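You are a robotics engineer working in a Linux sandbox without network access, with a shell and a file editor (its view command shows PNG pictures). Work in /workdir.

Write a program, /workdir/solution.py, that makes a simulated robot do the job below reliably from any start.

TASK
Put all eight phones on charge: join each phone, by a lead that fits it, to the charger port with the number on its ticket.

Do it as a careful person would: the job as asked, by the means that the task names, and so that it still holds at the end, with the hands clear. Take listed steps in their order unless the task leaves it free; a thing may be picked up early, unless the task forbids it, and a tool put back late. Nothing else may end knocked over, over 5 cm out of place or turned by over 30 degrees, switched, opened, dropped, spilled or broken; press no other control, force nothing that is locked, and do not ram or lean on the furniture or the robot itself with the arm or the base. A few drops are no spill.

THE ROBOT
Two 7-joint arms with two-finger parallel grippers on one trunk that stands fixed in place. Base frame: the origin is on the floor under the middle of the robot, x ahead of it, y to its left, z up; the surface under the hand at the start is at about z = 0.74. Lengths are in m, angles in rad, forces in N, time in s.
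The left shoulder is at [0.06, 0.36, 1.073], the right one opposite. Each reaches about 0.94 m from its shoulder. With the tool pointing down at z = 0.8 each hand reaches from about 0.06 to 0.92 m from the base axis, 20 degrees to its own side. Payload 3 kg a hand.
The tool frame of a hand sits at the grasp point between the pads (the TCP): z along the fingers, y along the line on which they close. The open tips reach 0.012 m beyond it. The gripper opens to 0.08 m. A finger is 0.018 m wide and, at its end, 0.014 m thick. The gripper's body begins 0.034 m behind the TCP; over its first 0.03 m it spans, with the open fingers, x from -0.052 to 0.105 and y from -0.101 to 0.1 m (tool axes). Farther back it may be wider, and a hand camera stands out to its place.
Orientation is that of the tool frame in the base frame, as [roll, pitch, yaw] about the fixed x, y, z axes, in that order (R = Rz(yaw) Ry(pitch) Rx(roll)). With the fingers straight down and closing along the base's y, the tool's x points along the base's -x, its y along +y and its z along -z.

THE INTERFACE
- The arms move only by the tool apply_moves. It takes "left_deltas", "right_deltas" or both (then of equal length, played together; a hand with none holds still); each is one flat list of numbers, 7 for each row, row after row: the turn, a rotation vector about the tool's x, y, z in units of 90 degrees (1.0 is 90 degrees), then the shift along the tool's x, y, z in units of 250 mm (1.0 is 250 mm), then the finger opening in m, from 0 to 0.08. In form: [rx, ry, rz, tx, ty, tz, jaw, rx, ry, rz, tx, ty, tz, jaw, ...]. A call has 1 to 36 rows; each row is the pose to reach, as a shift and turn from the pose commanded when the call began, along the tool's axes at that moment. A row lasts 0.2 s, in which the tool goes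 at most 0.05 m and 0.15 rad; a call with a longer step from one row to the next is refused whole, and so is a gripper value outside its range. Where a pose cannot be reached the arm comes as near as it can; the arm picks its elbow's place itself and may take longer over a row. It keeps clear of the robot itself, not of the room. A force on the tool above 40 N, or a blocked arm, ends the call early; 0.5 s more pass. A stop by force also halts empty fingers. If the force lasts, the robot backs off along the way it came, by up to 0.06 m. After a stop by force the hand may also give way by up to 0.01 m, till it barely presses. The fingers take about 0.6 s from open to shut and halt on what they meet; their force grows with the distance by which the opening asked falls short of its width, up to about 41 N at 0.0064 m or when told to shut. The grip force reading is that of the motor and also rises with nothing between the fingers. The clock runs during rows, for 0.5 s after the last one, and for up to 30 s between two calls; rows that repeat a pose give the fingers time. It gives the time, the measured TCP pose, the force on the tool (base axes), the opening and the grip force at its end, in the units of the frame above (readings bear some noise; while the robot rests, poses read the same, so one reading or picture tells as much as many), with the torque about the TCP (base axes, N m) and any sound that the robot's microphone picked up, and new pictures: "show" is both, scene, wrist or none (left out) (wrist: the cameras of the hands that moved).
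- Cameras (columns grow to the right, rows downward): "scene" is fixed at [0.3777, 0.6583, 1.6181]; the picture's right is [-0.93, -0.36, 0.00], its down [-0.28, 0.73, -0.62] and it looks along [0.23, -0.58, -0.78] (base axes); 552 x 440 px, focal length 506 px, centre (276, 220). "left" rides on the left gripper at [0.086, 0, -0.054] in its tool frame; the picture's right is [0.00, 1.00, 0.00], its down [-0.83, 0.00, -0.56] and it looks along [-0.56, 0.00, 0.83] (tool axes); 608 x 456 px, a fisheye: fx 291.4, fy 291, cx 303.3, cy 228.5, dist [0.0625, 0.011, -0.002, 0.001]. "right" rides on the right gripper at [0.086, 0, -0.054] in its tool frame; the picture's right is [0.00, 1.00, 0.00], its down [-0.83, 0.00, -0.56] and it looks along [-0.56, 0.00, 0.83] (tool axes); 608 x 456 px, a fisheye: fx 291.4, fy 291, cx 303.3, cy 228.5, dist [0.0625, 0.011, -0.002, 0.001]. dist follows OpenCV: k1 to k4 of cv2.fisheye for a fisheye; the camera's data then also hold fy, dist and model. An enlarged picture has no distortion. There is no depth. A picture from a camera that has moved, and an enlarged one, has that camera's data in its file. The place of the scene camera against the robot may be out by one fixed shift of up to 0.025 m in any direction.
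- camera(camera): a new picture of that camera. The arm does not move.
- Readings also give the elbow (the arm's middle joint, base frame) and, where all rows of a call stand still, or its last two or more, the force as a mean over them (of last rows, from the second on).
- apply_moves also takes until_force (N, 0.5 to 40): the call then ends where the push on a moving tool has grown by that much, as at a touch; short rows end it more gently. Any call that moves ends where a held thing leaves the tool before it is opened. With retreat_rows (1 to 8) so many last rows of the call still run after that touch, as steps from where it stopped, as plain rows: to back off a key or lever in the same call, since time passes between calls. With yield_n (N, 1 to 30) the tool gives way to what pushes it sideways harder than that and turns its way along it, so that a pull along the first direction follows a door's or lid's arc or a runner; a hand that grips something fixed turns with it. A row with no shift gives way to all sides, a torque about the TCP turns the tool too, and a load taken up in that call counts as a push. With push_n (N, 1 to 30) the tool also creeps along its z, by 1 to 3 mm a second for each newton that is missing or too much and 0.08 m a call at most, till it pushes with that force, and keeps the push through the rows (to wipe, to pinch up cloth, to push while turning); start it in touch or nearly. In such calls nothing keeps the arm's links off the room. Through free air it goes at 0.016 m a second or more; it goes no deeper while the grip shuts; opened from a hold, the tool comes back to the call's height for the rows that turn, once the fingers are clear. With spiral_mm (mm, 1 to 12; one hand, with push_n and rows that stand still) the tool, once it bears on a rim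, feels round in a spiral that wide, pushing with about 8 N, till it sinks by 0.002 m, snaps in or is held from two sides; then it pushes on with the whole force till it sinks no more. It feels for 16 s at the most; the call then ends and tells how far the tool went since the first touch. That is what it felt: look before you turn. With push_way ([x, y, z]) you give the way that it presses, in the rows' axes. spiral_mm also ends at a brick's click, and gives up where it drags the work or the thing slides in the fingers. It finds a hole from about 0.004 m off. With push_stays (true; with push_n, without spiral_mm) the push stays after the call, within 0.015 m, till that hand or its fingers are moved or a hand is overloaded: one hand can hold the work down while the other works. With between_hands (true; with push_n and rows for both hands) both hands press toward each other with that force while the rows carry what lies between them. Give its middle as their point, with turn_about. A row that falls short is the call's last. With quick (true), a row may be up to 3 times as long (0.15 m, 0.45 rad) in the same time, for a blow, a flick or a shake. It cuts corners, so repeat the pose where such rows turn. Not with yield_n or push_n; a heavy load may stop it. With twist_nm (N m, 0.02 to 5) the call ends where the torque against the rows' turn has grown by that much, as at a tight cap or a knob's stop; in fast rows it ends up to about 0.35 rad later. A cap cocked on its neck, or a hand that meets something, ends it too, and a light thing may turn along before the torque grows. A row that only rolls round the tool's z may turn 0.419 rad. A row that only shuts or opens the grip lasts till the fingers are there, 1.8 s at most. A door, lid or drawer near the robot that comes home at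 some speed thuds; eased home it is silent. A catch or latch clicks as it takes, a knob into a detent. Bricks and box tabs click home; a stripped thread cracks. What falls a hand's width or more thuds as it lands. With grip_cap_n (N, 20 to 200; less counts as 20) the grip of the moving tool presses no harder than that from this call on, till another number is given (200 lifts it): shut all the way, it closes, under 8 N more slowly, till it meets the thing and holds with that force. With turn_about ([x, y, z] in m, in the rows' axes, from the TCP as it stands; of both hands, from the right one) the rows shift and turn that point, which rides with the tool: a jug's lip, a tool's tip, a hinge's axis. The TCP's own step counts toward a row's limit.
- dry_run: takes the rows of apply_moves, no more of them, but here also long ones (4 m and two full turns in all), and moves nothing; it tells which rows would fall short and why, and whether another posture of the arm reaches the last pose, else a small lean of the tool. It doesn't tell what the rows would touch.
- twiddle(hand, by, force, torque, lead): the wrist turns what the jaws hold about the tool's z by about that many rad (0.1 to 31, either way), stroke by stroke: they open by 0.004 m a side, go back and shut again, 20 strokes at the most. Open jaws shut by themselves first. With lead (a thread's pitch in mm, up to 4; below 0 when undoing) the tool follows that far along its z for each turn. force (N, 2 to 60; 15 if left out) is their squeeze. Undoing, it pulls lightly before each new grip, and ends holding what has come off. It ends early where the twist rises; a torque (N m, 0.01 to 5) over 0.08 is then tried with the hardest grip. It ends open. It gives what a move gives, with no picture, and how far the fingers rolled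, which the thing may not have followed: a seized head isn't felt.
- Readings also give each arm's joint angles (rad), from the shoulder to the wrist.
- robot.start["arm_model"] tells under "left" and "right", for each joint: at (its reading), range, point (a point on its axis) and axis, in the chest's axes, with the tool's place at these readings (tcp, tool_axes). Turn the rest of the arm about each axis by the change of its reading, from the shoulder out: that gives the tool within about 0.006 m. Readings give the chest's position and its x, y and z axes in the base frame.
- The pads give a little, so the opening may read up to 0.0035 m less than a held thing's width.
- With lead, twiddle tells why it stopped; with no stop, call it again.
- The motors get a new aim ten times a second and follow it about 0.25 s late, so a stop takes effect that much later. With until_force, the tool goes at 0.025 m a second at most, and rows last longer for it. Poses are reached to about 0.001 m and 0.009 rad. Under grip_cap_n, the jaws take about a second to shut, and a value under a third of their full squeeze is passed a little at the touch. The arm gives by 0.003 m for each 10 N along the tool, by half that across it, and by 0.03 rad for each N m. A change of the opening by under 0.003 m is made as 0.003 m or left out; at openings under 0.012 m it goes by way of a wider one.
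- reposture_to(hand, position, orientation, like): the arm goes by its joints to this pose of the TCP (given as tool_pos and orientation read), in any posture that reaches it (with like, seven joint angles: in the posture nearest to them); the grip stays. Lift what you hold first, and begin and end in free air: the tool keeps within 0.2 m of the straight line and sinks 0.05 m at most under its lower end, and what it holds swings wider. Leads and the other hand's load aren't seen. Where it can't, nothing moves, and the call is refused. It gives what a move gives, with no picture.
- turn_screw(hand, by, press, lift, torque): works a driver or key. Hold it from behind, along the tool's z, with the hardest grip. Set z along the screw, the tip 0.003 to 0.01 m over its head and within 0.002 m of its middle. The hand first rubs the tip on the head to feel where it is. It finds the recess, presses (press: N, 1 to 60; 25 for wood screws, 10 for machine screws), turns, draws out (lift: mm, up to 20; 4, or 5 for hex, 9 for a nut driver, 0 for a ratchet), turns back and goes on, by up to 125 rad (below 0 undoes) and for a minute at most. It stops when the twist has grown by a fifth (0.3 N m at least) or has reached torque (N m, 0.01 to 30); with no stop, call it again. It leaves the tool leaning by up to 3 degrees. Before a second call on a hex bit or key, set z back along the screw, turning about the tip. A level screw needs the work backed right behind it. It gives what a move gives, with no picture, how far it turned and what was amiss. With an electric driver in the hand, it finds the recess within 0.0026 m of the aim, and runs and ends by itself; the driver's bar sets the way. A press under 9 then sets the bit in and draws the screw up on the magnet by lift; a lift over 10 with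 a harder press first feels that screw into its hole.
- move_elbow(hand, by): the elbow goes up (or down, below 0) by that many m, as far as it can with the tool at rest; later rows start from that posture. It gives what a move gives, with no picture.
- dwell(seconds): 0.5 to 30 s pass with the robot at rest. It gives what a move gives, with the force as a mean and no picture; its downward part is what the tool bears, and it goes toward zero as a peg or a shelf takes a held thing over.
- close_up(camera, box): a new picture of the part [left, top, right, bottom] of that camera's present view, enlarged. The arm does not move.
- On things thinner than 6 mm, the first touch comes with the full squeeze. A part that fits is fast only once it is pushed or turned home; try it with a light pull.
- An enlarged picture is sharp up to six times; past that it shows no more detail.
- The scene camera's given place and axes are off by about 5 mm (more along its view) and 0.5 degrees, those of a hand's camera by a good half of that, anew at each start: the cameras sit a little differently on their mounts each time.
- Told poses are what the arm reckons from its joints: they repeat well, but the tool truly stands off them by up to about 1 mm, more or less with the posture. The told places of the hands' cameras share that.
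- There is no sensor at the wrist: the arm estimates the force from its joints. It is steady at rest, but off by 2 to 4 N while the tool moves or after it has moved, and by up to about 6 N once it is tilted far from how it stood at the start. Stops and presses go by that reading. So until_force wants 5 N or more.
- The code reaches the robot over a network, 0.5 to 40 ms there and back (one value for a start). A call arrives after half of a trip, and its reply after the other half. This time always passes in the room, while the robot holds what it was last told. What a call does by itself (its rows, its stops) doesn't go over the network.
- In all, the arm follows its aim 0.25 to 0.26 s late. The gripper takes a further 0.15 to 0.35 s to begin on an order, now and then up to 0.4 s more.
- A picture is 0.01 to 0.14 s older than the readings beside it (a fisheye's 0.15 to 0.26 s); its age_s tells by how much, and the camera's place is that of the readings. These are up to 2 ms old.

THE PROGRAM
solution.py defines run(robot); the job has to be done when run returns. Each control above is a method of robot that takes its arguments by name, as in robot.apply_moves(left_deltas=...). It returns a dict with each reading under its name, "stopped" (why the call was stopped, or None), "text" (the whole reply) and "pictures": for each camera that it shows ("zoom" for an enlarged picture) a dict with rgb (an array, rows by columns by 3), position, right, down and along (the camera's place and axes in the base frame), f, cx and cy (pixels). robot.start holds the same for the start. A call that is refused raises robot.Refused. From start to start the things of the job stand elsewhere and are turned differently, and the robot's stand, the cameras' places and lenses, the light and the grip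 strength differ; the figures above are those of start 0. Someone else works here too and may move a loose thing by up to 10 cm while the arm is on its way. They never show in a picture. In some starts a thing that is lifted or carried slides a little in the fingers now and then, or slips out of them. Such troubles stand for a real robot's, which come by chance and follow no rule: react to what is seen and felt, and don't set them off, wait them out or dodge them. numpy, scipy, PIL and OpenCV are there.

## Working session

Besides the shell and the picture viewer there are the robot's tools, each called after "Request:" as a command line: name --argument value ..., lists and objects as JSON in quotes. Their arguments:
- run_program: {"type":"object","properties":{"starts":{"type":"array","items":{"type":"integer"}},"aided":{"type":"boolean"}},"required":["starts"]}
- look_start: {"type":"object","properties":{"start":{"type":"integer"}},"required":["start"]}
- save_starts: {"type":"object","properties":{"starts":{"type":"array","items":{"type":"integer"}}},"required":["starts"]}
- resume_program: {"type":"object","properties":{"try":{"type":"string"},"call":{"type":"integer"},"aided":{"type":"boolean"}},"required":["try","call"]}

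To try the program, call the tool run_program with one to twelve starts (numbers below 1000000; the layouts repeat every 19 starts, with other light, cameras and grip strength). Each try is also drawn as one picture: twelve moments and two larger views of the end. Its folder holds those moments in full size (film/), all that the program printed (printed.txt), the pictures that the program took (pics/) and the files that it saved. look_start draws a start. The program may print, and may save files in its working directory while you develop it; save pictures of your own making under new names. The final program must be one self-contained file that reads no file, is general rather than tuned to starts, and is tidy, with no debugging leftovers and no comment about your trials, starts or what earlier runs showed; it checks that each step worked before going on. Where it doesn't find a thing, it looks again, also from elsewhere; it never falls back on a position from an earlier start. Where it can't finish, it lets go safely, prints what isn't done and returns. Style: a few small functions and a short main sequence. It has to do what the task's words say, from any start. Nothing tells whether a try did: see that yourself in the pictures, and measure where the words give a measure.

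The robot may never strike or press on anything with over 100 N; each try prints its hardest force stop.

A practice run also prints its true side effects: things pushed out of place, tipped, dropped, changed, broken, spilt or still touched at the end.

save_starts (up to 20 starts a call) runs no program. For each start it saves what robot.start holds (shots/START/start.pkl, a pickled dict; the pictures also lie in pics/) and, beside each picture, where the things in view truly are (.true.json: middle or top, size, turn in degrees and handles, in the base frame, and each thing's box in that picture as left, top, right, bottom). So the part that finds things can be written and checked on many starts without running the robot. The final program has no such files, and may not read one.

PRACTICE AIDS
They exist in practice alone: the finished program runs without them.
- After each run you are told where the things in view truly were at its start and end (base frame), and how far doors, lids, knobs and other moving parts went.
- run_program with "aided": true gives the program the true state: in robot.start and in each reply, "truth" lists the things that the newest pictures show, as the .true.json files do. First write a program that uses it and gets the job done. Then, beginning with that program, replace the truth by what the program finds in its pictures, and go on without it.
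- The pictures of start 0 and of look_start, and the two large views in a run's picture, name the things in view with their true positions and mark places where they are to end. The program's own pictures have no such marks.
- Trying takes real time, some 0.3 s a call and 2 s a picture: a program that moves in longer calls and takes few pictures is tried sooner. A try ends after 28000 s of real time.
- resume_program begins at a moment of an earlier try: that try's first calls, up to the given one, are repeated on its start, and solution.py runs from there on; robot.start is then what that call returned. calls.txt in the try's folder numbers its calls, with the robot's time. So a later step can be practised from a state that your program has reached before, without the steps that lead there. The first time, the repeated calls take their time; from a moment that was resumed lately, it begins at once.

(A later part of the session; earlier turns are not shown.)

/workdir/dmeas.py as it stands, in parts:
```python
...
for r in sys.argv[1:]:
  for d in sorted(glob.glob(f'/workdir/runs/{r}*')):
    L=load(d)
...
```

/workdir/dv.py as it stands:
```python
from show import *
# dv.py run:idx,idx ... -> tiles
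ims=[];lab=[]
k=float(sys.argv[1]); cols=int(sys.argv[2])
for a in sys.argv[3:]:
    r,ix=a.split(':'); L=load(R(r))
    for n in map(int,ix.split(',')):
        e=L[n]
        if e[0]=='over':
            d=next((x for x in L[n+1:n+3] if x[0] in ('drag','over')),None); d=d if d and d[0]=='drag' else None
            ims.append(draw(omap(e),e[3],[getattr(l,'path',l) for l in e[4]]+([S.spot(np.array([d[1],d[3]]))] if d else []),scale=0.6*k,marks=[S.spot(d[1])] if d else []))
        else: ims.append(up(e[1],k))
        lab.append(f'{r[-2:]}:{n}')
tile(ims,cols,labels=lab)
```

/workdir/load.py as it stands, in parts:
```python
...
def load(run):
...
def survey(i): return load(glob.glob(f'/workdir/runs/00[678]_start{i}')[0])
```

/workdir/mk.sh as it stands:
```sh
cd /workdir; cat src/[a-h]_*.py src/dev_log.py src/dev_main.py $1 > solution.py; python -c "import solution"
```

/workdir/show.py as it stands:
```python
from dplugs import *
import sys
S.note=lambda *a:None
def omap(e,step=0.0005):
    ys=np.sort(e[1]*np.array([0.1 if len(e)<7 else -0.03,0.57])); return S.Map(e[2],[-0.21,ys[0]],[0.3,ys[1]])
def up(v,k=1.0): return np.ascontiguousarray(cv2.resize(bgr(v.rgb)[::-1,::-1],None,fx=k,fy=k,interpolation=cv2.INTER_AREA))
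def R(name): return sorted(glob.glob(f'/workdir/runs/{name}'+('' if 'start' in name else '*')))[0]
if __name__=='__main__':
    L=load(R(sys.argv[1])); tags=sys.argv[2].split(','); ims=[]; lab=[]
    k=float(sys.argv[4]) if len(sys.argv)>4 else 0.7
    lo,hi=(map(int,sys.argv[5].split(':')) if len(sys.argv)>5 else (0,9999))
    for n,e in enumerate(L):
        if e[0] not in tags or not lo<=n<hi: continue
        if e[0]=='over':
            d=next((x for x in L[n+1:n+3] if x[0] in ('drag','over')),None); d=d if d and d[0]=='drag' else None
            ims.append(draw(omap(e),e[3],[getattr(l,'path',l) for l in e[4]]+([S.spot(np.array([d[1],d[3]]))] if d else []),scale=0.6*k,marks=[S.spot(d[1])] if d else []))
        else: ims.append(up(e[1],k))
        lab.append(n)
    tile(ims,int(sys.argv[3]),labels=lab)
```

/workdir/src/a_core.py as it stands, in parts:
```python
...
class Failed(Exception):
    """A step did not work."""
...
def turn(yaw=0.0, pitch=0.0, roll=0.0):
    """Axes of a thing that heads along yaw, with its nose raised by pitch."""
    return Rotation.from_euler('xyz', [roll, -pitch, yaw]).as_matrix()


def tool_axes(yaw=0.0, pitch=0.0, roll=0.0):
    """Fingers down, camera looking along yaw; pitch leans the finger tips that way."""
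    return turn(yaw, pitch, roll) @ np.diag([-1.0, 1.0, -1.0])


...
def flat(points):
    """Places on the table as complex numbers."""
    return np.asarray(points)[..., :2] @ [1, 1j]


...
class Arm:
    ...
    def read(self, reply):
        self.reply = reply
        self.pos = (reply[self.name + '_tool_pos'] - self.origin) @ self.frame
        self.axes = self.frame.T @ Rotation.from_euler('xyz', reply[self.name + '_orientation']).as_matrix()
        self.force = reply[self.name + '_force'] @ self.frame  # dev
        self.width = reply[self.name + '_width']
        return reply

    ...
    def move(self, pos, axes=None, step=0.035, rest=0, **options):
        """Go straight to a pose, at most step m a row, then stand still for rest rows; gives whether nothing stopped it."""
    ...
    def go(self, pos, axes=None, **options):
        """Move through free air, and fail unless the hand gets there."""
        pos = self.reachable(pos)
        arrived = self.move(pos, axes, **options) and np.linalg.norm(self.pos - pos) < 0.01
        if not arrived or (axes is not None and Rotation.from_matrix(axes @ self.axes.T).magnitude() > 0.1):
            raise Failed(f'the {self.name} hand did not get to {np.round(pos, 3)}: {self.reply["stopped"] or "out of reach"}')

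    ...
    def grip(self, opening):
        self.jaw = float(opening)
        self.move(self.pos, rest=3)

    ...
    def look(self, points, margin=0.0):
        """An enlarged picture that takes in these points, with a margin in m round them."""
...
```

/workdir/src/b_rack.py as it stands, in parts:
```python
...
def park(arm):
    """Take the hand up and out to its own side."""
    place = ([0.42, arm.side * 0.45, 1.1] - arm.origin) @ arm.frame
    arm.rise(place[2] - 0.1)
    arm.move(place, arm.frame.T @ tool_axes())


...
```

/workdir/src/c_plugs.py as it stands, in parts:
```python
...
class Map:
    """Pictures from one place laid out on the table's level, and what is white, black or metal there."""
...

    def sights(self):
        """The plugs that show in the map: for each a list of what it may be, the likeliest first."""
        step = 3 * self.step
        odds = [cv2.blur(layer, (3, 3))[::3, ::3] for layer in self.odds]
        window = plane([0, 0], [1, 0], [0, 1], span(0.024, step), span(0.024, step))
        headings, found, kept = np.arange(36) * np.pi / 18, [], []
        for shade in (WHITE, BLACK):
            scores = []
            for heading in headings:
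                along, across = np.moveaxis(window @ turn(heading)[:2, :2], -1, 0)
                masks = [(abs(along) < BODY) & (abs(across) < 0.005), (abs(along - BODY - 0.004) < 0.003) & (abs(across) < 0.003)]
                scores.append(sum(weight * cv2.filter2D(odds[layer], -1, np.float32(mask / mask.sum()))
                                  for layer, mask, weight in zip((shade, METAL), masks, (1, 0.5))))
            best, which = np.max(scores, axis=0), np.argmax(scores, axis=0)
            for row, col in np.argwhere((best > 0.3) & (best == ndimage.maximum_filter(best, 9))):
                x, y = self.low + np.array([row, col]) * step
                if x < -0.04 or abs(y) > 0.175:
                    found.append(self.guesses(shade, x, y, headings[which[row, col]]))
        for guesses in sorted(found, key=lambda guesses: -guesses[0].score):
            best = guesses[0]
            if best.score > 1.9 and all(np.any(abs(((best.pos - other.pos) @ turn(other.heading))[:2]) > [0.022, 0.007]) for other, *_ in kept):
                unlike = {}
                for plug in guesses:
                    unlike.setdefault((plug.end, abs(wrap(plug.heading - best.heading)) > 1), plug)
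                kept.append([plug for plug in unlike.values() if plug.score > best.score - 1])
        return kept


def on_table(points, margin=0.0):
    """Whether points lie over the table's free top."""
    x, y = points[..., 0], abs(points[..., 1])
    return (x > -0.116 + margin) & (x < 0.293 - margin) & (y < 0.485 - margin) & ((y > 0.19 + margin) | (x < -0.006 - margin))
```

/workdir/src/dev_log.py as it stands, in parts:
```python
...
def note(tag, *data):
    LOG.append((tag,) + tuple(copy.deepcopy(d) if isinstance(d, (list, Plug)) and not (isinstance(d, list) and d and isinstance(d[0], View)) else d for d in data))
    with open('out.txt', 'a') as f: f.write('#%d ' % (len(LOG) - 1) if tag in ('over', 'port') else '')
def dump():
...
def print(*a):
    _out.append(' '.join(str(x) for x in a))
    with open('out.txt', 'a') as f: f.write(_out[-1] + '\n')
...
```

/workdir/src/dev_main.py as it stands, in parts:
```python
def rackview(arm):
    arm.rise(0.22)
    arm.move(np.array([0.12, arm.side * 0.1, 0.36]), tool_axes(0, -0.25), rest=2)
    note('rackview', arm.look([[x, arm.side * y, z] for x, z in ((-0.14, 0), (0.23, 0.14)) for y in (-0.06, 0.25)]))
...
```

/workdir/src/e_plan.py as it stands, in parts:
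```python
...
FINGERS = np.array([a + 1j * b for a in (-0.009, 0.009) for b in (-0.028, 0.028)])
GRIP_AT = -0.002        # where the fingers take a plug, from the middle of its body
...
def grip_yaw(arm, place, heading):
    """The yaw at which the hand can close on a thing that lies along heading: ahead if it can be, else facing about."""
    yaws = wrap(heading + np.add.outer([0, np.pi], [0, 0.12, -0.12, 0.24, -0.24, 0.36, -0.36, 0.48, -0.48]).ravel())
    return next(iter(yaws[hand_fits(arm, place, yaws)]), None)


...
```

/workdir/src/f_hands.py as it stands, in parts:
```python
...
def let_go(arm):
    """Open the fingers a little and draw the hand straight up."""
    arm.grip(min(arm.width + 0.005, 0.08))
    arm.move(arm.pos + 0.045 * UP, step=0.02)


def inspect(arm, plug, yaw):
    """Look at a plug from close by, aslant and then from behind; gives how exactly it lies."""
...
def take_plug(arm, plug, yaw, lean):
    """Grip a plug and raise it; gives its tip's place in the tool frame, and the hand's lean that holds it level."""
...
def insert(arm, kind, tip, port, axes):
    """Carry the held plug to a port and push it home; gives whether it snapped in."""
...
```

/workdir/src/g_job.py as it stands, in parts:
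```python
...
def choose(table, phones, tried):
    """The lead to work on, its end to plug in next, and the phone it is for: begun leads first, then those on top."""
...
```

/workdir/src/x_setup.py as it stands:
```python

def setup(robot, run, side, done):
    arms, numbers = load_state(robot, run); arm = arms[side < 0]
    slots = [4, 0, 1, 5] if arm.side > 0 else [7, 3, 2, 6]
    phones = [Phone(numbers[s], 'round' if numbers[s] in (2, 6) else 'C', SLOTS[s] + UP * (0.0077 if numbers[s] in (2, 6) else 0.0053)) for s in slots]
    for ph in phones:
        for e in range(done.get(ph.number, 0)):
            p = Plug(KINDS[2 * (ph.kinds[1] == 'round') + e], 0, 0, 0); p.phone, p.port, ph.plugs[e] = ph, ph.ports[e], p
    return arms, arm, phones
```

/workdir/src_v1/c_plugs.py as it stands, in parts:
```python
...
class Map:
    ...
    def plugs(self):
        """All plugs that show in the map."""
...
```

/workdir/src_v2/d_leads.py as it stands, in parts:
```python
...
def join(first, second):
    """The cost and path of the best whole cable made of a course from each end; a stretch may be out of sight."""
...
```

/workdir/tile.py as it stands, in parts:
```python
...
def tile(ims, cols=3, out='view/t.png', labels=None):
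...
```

```bash
cd /workdir
cat > src/x_exp13.py <<'E'

def shot(arm, helper, tag):
    r = arm.robot.camera(camera='scene'); cv2.imwrite(f'scene_{tag}.png', r['pictures']['scene']['rgb'][..., ::-1])
    note('g', arm.look(arm.pos + arm.axes @ [-0.006, 0, 0.008], 0.03)); note('g', helper.look(arm.pos + arm.axes @ [-0.006, 0, 0.008], 0.03))
    print(tag, 'w %.1f %.1f' % (arm.width * 1e3, helper.width * 1e3), 'f', arm.force.round(0), helper.force.round(0))

def regrip(arm, helper, tip, lean, roll):
    yaw = -arm.side * np.pi / 2
    arm.go(arm.pos + [-0.012, -arm.side * 0.005, 0.06], step=0.02)
    arm.go(np.array([0.04, arm.side * 0.25, 0.2]), tool_axes())
    arm.go(np.array([0.04, arm.side * 0.08, 0.26]), tool_axes(yaw, 0.7 + lean), rest=2)
    level = arm.axes @ tool_axes(0, lean).T
    ahead, end = level[:, 0], arm.pos + arm.axes @ tip
    def chuck(roll):
        return level @ turn(0, 0, roll) @ tool_axes(-arm.side * np.pi / 2, 0, 0) @ np.eye(3) if 0 else level @ turn(0, 0, roll) @ np.array([[0, 0, -1], [-arm.side, 0, 0], [0, arm.side, 0]])
    helper.jaw = 0.016
    helper.go(end + 0.1 * ahead, chuck(roll))
    shot(arm, helper, 'a')
    helper.go(end + 0.025 * ahead, chuck(roll), step=0.02, rest=1)
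    helper.move(end + 0.007 * ahead, chuck(roll), until_force=7, rest=1); print('in', 1e3 * (helper.pos - end - 0.007 * ahead), helper.reply['text'][:300])
    shot(arm, helper, 'b')
    helper.grip(0); shot(arm, helper, 'c')
    if not 0.0006 < helper.width < 0.004: raise Failed('no tip')
    arm.grip(0.02); shot(arm, helper, 'd')
    helper.move(end + 0.007 * ahead, chuck(0), rest=2); print('turned', 1e3 * (helper.pos - end - 0.007 * ahead), helper.reply['text'][:300])
    shot(arm, helper, 'e')
    arm.grip(0); shot(arm, helper, 'f')
    helper.grip(0.012); helper.go(end + 0.1 * ahead, step=0.02); shot(arm, helper, 'g')
    park(helper)
    arm.go(np.array([0.04, arm.side * 0.2, 0.2]), tool_axes(0, lean))

def run(robot):
    try:
        arms, arm, phones = setup(robot, '020_start0', 1, {4: 2, 3: 2, 1: 1}); helper = arms[1]
        table = survey(arm, phones, []); lead, end, phone = choose(table, phones, [])
        plug = lead.plugs[end]; yaw = grip_yaw(arm, flat(plug.pos), plug.heading)
        plug = inspect(arm, plug, yaw); yaw = grip_yaw(arm, flat(plug.pos), plug.heading)
        tip, lean = take_plug(arm, plug, yaw, 0); print(tip, lean)
        regrip(arm, helper, tip, lean, plug.roll)
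        print(insert(arm, plug.kind, tip, phone.ports[1], tool_axes(0, lean))); let_go(arm); rackview(arm)
    finally: dump()
E
python - <<'E'
import numpy as np
for side in (1,-1):
    M=np.array([[0,0,-1],[-side,0,0],[0,side,0]]); print(np.linalg.det(M))
    from scipy.spatial.transform import Rotation as R
    level=R.from_euler('xyz',[0,-0.7,-side*np.pi/2]).as_matrix(); print((level@M).round(2))
E
sh mk.sh "src/x_setup.py src/x_exp13.py"
```

```text
1.0
[[-1.   -0.   -0.  ]
 [-0.    0.64  0.76]
 [ 0.    0.76 -0.64]]
1.0
[[-1.    0.   -0.  ]
 [ 0.    0.64 -0.76]
 [ 0.   -0.76 -0.64]]
```

Request:
resume_program --try "020_start0" --call 241

```text
start 0: the program ran to its end; ended at 399 s after 66 calls; force stops 0; side effects: none; picture: runs/024_start0/film.png
truly, at the start (base frame, m): short white lead middle [0.493, 0.303, 0.742]; white usb a plug middle [0.651, 0.277, 0.744], turned -104.0 degrees; white usb c plug middle [0.578, 0.262, 0.743], turned -104.0 degrees; short white lead middle [0.606, -0.263, 0.743]; white usb a plug middle [0.757, -0.306, 0.744], turned -107.0 degrees; white usb c plug middle [0.684, -0.316, 0.743], turned -107.0 degrees; short black lead middle [0.517, 0.392, 0.742]; black usb a plug middle [0.677, 0.391, 0.744], turned -95.0 degrees; black round plug middle [0.609, 0.365, 0.745], turned -95.0 degrees; short white lead middle [0.598, -0.329, 0.742]; white usb a plug middle [0.75, -0.38, 0.744], turned -113.0 degrees; white usb c plug middle [0.676, -0.383, 0.743], turned -113.0 degrees; short white lead middle [0.629, 0.41, 0.743]; white usb a plug middle [0.777, 0.359, 0.744], turned -109.0 degrees; white usb c plug middle [0.704, 0.351, 0.743], turned -109.0 degrees; short black lead middle [0.481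, -0.249, 0.742]
truly, at the end (base frame, m): short white lead middle [0.572, 0.025, 0.807]; white usb a plug middle [0.735, -0.009, 0.876], turned -90.0 degrees; white usb c plug middle [0.612, 0.107, 0.819], turned 90.0 degrees; short white lead middle [0.606, -0.263, 0.743]; white usb a plug middle [0.757, -0.306, 0.744], turned -107.0 degrees; white usb c plug middle [0.684, -0.316, 0.743], turned -107.0 degrees; short black lead middle [0.522, 0.347, 0.742]; black usb a plug middle [0.679, 0.39, 0.744], turned -88.0 degrees; black round plug middle [0.608, 0.261, 0.745], turned -120.0 degrees; short white lead middle [0.598, -0.329, 0.742]; white usb a plug middle [0.75, -0.38, 0.744], turned -113.0 degrees; white usb c plug middle [0.676, -0.383, 0.743], turned -113.0 degrees; short white lead middle [0.545, 0.028, 0.8]; white usb a plug middle [0.735, 0.023, 0.876], turned -90.0 degrees; white usb c plug middle [0.512, 0.108, 0.769], turned 90.0 degrees; short black lead middle [0.481, -0.249, 0.742]
```

```bash
cd /workdir; grep -v "^choices\|^down" runs/024_start0/out.txt | cut -c1-170 | grep -v "^left\|^right\|^time\|^$"; python - <<'E'
from show import *
L=load(R('024')); g=[e for e in L if e[0]=='g']
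ims=[cv2.resize(up(e[1]),(300,300)) for e in g[0::2]]+[cv2.resize(up(e[1]),(300,300)) for e in g[1::2]]+[cv2.resize(cv2.imread(f'runs/024_start0/scene_{t}.png'),(300,240)) for t in 'abcdefg']
tile(ims,7)
E
```

```text
#0 leads 326 [('A*C!', 30), ('Ar', 9)] 3
close C 0 at [0.0669 0.4224 0.0061] d [-0.5  0.1  0.1] hd 1.65 yaw 1.64 roll 1.57 pitch 0.01 low 0.1 score 0.79 [0.39, 0.79, 0.79, 0.79]
width 6.1 of 7.0
[-0.021   0.      0.0089] 0.0
a w 6.1 16.5 f [ 0.  1. -0.] [ 2. -1. -4.]
in [-0.2025 -0.2712  0.3031] time: 357.2
b w 6.1 16.5 f [ 0.  1. -0.] [ 1. -2. -2.]
c w 6.1 1.2 f [ 0.  1. -0.] [-1. -2. -2.]
  !! 359.9 left [0.0383 0.0801 0.2602] stopped in row 1 (right hand): the held thing left the tool; the commanded pose is now the measured one []
d w 20.0 1.2 f [-1.  1. -1.] [-1. -2. -2.]
turned [ 0.0975 -0.1715  0.0031] time: 363.5
e w 20.0 0.0 f [-1.  1. -1.] [ 3. -1. -3.]
f w 0.0 0.0 f [ 0.  1. -1.] [ 3. -1. -3.]
g w 0.0 11.9 f [ 0.  1. -1.] [ 5. -1. -3.]
#16 port [ 0.  -2.1  4. ] 0.14 [-9.   0.4  0.8] 0.0
push False [12.7 -0.2 -0.3] [-15.   2.   3.] []
push True [12.6 -0.6 -0.5] [-3.  1. -1.] []
False
```

View /workdir/view/t.png

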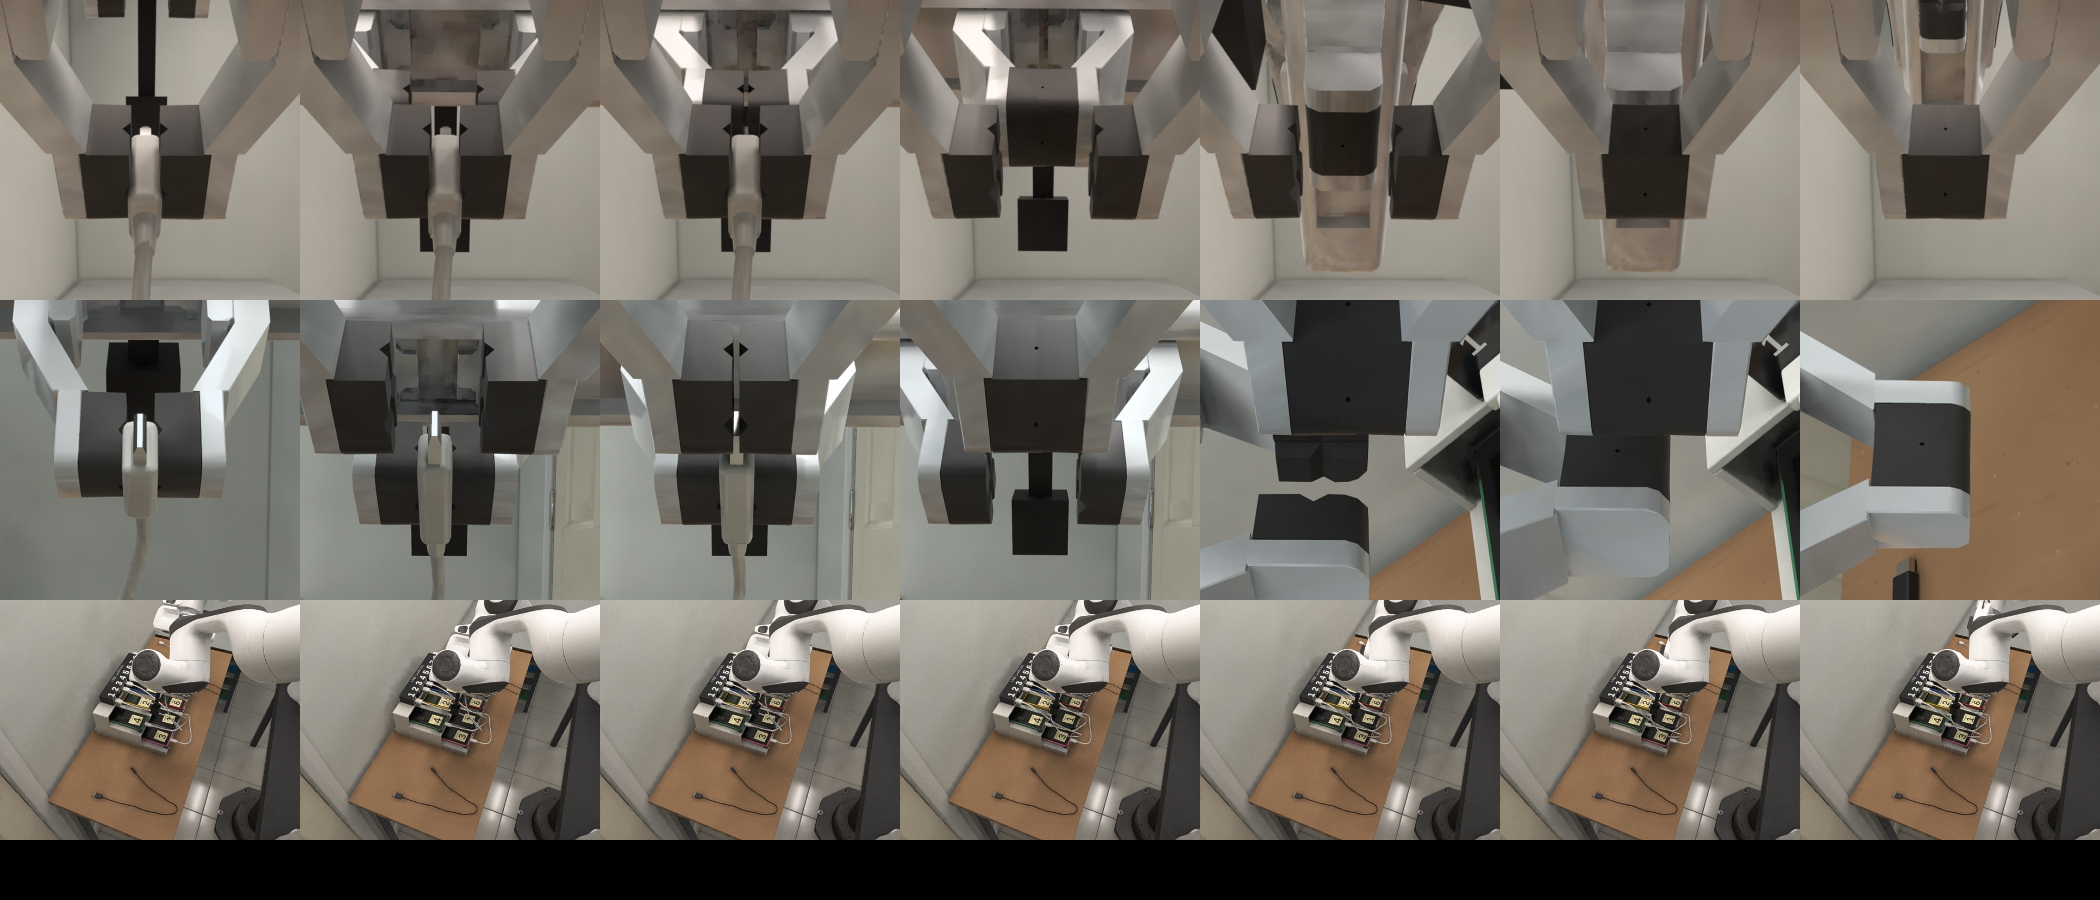

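```bash
cd /workdir
python - <<'E'
s=open('src/x_exp13.py').read()
s=s.replace("end + 0.007 * ahead","end - 0.0025 * ahead").replace("end - 0.007 * ahead","end + 0.0025 * ahead").replace("0.0006 < helper.width < 0.004","0.005 < helper.width < 0.008")
s=s.replace("helper.jaw = 0.016","helper.jaw = 0.018").replace("helper.grip(0.012)","helper.grip(0.014)")
s=s.replace("def run(robot):\n    try:","def run(robot):\n    global GRIP_AT\n    GRIP_AT = -0.007\n    try:")
s=s.replace("        print(insert(","        assert arm.width > 0.009\n        print(insert(")
open('src/x_exp13.py','w').write(s)
E
sh mk.sh "src/x_setup.py src/x_exp13.py"
```

```text
(no output)
```

Request:
resume_program --try "020_start0" --call 241

```text
start 0: the program ran to its end; ended at 399 s after 63 calls; force stops 0; side effects: none; picture: runs/025_start0/film.png
truly, at the start (base frame, m): short white lead middle [0.493, 0.303, 0.742]; white usb a plug middle [0.651, 0.277, 0.744], turned -104.0 degrees; white usb c plug middle [0.578, 0.262, 0.743], turned -104.0 degrees; short white lead middle [0.606, -0.263, 0.743]; white usb a plug middle [0.757, -0.306, 0.744], turned -107.0 degrees; white usb c plug middle [0.684, -0.316, 0.743], turned -107.0 degrees; short black lead middle [0.517, 0.392, 0.742]; black usb a plug middle [0.677, 0.391, 0.744], turned -95.0 degrees; black round plug middle [0.609, 0.365, 0.745], turned -95.0 degrees; short white lead middle [0.598, -0.329, 0.742]; white usb a plug middle [0.75, -0.38, 0.744], turned -113.0 degrees; white usb c plug middle [0.676, -0.383, 0.743], turned -113.0 degrees; short white lead middle [0.629, 0.41, 0.743]; white usb a plug middle [0.777, 0.359, 0.744], turned -109.0 degrees; white usb c plug middle [0.704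, 0.351, 0.743], turned -109.0 degrees; short black lead middle [0.481, -0.249, 0.742]
truly, at the end (base frame, m): short white lead middle [0.572, 0.024, 0.808]; white usb a plug middle [0.735, -0.009, 0.876], turned -90.0 degrees; white usb c plug middle [0.612, 0.107, 0.819], turned 90.0 degrees; short white lead middle [0.606, -0.263, 0.743]; white usb a plug middle [0.757, -0.306, 0.744], turned -107.0 degrees; white usb c plug middle [0.684, -0.316, 0.743], turned -107.0 degrees; short black lead middle [0.524, 0.346, 0.742]; black usb a plug middle [0.681, 0.39, 0.744], turned -88.0 degrees; black round plug middle [0.608, 0.261, 0.745], turned -120.0 degrees; short white lead middle [0.598, -0.329, 0.742]; white usb a plug middle [0.75, -0.38, 0.744], turned -113.0 degrees; white usb c plug middle [0.676, -0.383, 0.743], turned -113.0 degrees; short white lead middle [0.544, 0.028, 0.8]; white usb a plug middle [0.735, 0.023, 0.876], turned -90.0 degrees; white usb c plug middle [0.512, 0.108, 0.769], turned 90.0 degrees; short black lead middle [0.481, -0.249, 0.742]
```

```bash
cd /workdir; grep -v "^choices\|^down" runs/025_start0/out.txt | cut -c1-170 | grep -v "^left\|^right\|^time\|^$"; python - <<'E'
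from show import *
L=load(R('025')); g=[e for e in L if e[0]=='g']
ims=[cv2.resize(up(e[1]),(280,280)) for e in g[0::2]]+[cv2.resize(up(e[1]),(280,280)) for e in g[1::2]]+[cv2.resize(up(e[1]),(280,280)) for e in L if e[0] in('port','stuck','rackview')]
tile(ims,7)
E
```

```text
#0 leads 326 [('A*C!', 29), ('Ar', 9)] 3
close C 0 at [0.0668 0.4225 0.006 ] d [-0.6  0.2  0. ] hd 1.66 yaw 1.65 roll -1.57 pitch 0.00 low 0.4 score 0.79 [0.4, 0.79, 0.79, 0.79]
width 6.4 of 7.0
[-0.0256 -0.      0.0094] 0.0
a w 6.4 17.7 f [-0.  1. -1.] [ 2. -1. -3.]
in [-0.2662 -0.4927  0.4411] time: 360.9
b w 6.4 17.7 f [-0.  1. -1.] [ 3. -1. -5.]
c w 6.4 5.8 f [-0.  1. -1.] [ 2. -0. -5.]
d w 20.3 5.8 f [-0.  2. -2.] [ 2. -0. -5.]
turned [0.9343 0.0062 0.2411] time: 368.3
e w 20.3 5.8 f [-0.  2. -2.] [ 1. -1. -3.]
f w 10.7 5.8 f [ 1.  2. -2.] [ 1. -1. -3.]
g w 10.7 13.6 f [ 1.  2. -2.] [ 1. -1. -2.]
#16 port [0.  0.1 0.2] 0.5 [-9.6  0.1  0.3] 0.0107
push True [ 8.  -0.5 -0.2] [-4.  1.  3.] ['heard: snap']
True
```

View /workdir/view/t.png

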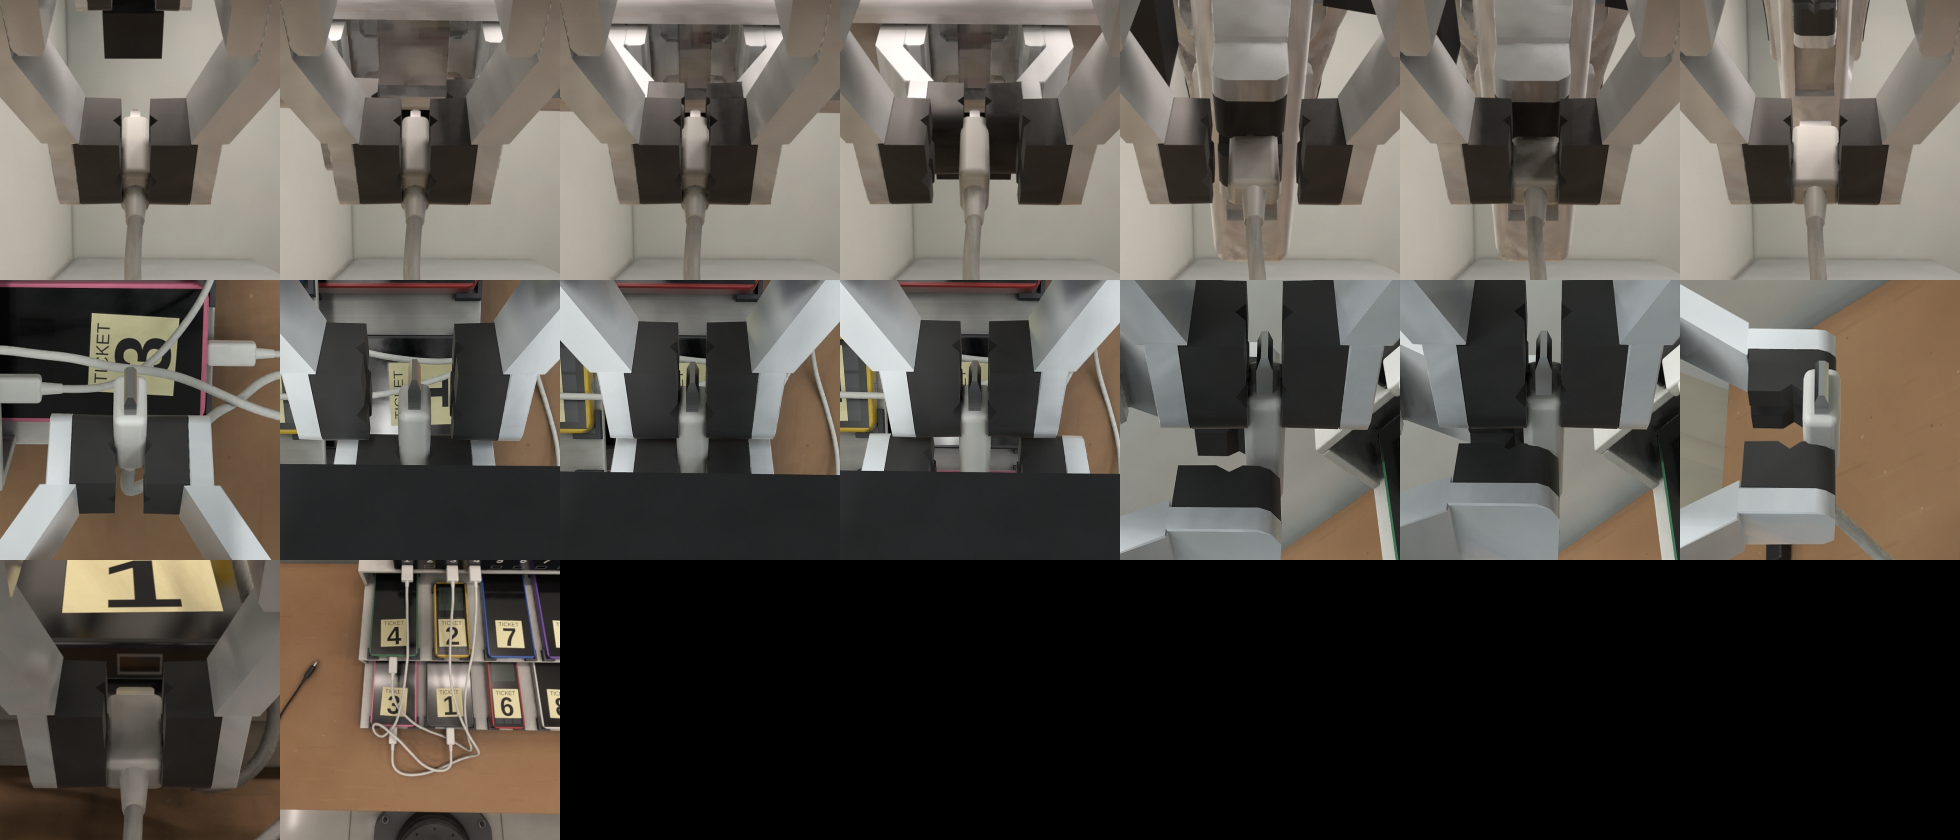

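```bash
cd /workdir
python dv.py 0.8 4 020_start0:22,26,47,51 020_start5:22,26 020_start3:12,16
```

```text
(no output)
```

View /workdir/view/t.png

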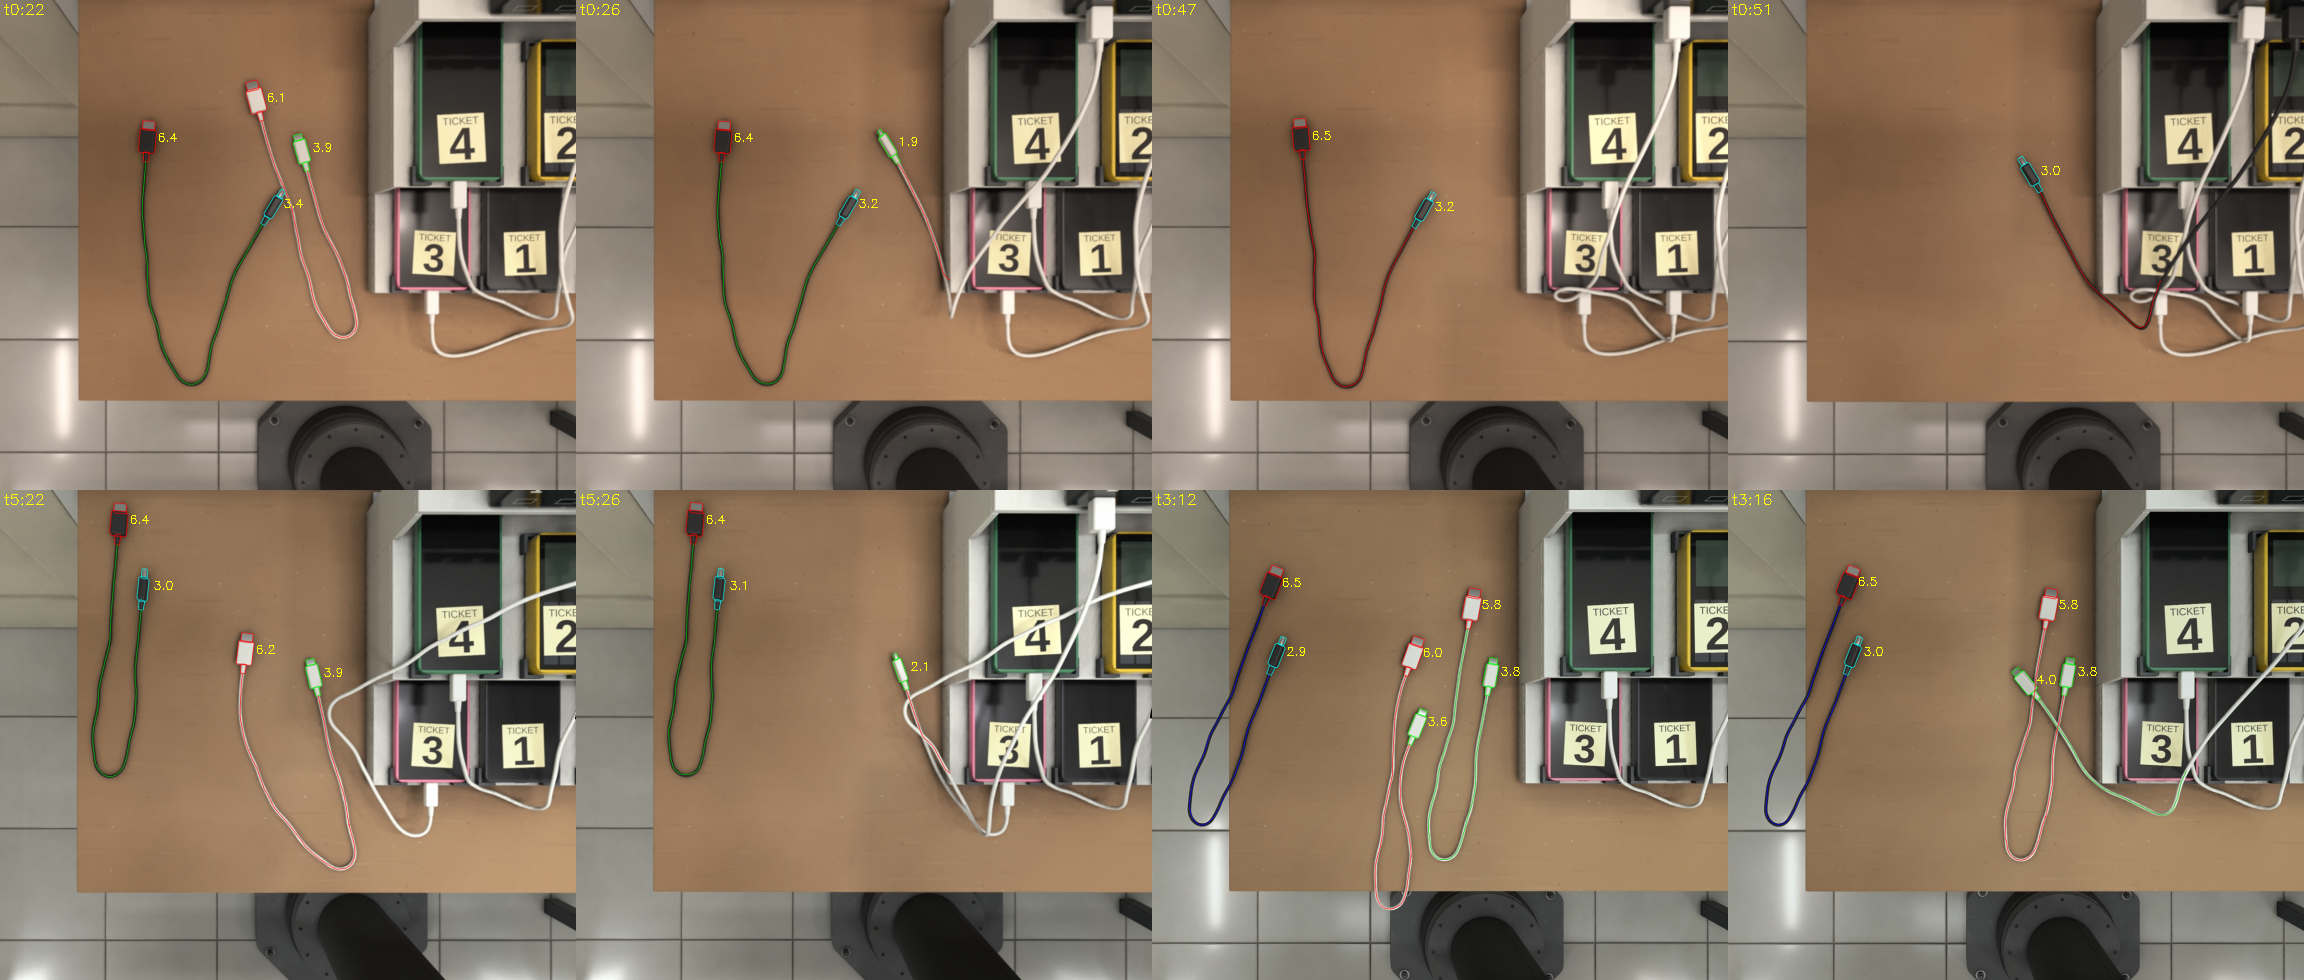

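```bash
cd /workdir; ls runs/020_start3/film | head -20; python - <<'E'
from show import *
ims=[cv2.imread(f) for f in ('start0/pics/000_left.png','start0/pics/000_right.png')]
ims=[np.ascontiguousarray(i[::-1,::-1]) for i in ims]
import glob
fs=sorted(glob.glob('runs/020_start3/film/*'))
ims+= [cv2.resize(cv2.imread(fs[i]),(608,456)) for i in (6,10)]
tile(ims,2)
E
```

```text
00_0s.png
01_22s.png
02_64s.png
03_92s.png
04_122s.png
05_171s.png
06_212s.png
07_296s.png
08_372s.png
09_461s.png
10_638s.png
11_696s.png
```

View /workdir/view/t.png

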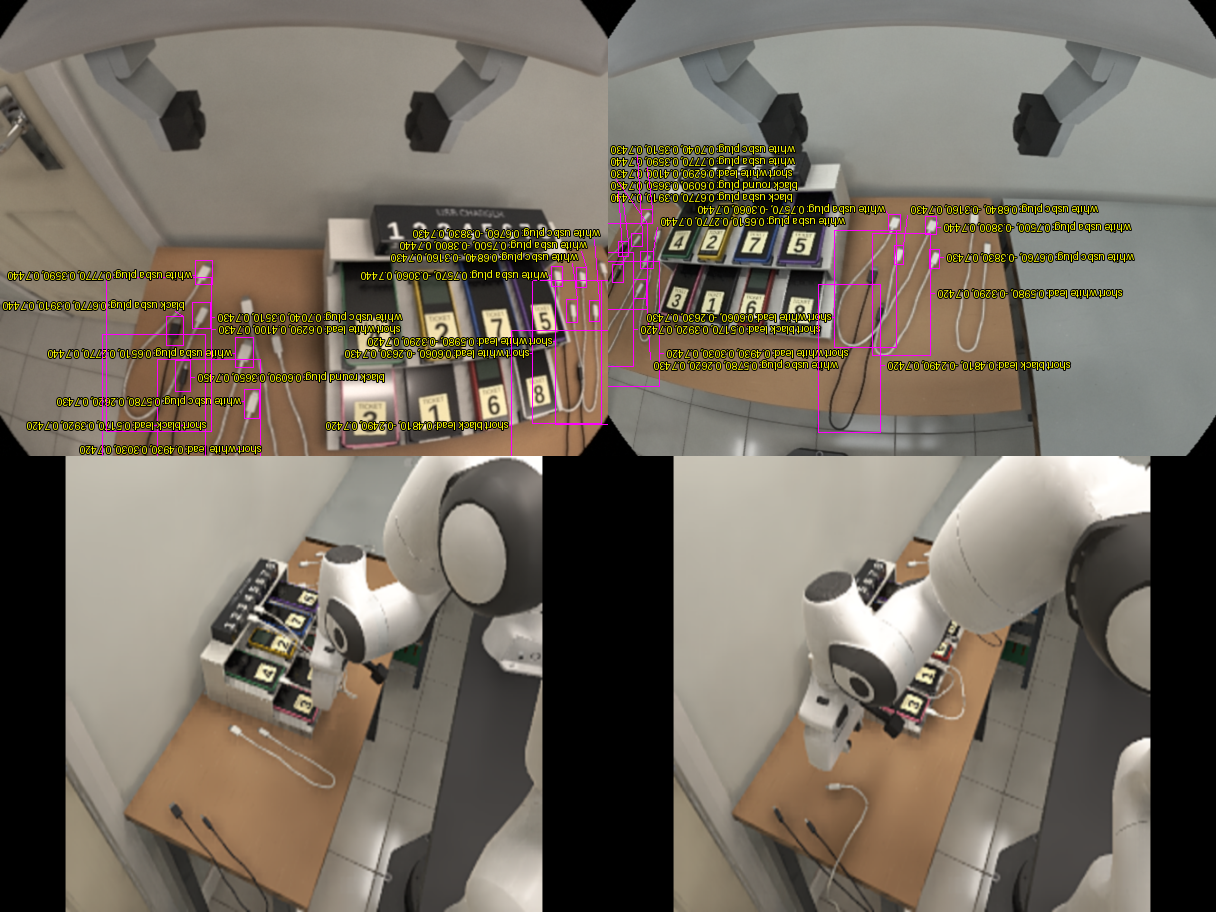

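```bash
cd /workdir; cp -r src src_v3
cat > dlow.py <<'E'
from show import *
import inspect, re, textwrap
src=textwrap.dedent(inspect.getsource(S.Map.sights)) if 0 else None
t=open('src/c_plugs.py').read(); body=textwrap.dedent(t[t.index('    def sights'):t.index('def on_table')]).replace('best.score > 1.9','best.score > 1.0')
ns=dict(vars(S)); exec(body,ns); S.Map.sights=ns['sights']
out=[]
for r in sys.argv[1:]:
  for d in sorted(glob.glob(f'/workdir/runs/{r}*')):
    L=load(d)
    for n,e in enumerate(L):
        if e[0]=='over' and n%2==0:
            ss=omap(e).sights()
            out+=[f"{d[-2:]}:{n}:{s[0].kind.name[0]}{'!'*int(abs(s[0].roll)>1)}{s[0].score:.1f}({s[0].pos[0]:.2f},{s[0].pos[1]:.2f})" for s in ss if s[0].score<2.3]
print(' '.join(out))
E
time python dlow.py 020_start0 020_start5 020_start3
```

```text
t0:26:C!1.9(0.15,0.25) t5:26:C!2.1(0.11,0.23) t5:26:C!1.1(0.03,0.20) t5:36:C!2.3(0.08,0.38) t5:36:A!1.7(0.04,0.21) t5:44:C!2.2(0.06,0.34) t5:44:C!1.5(0.04,0.21)
real	1m12.185s
user	1m10.825s
sys	0m2.040s
```

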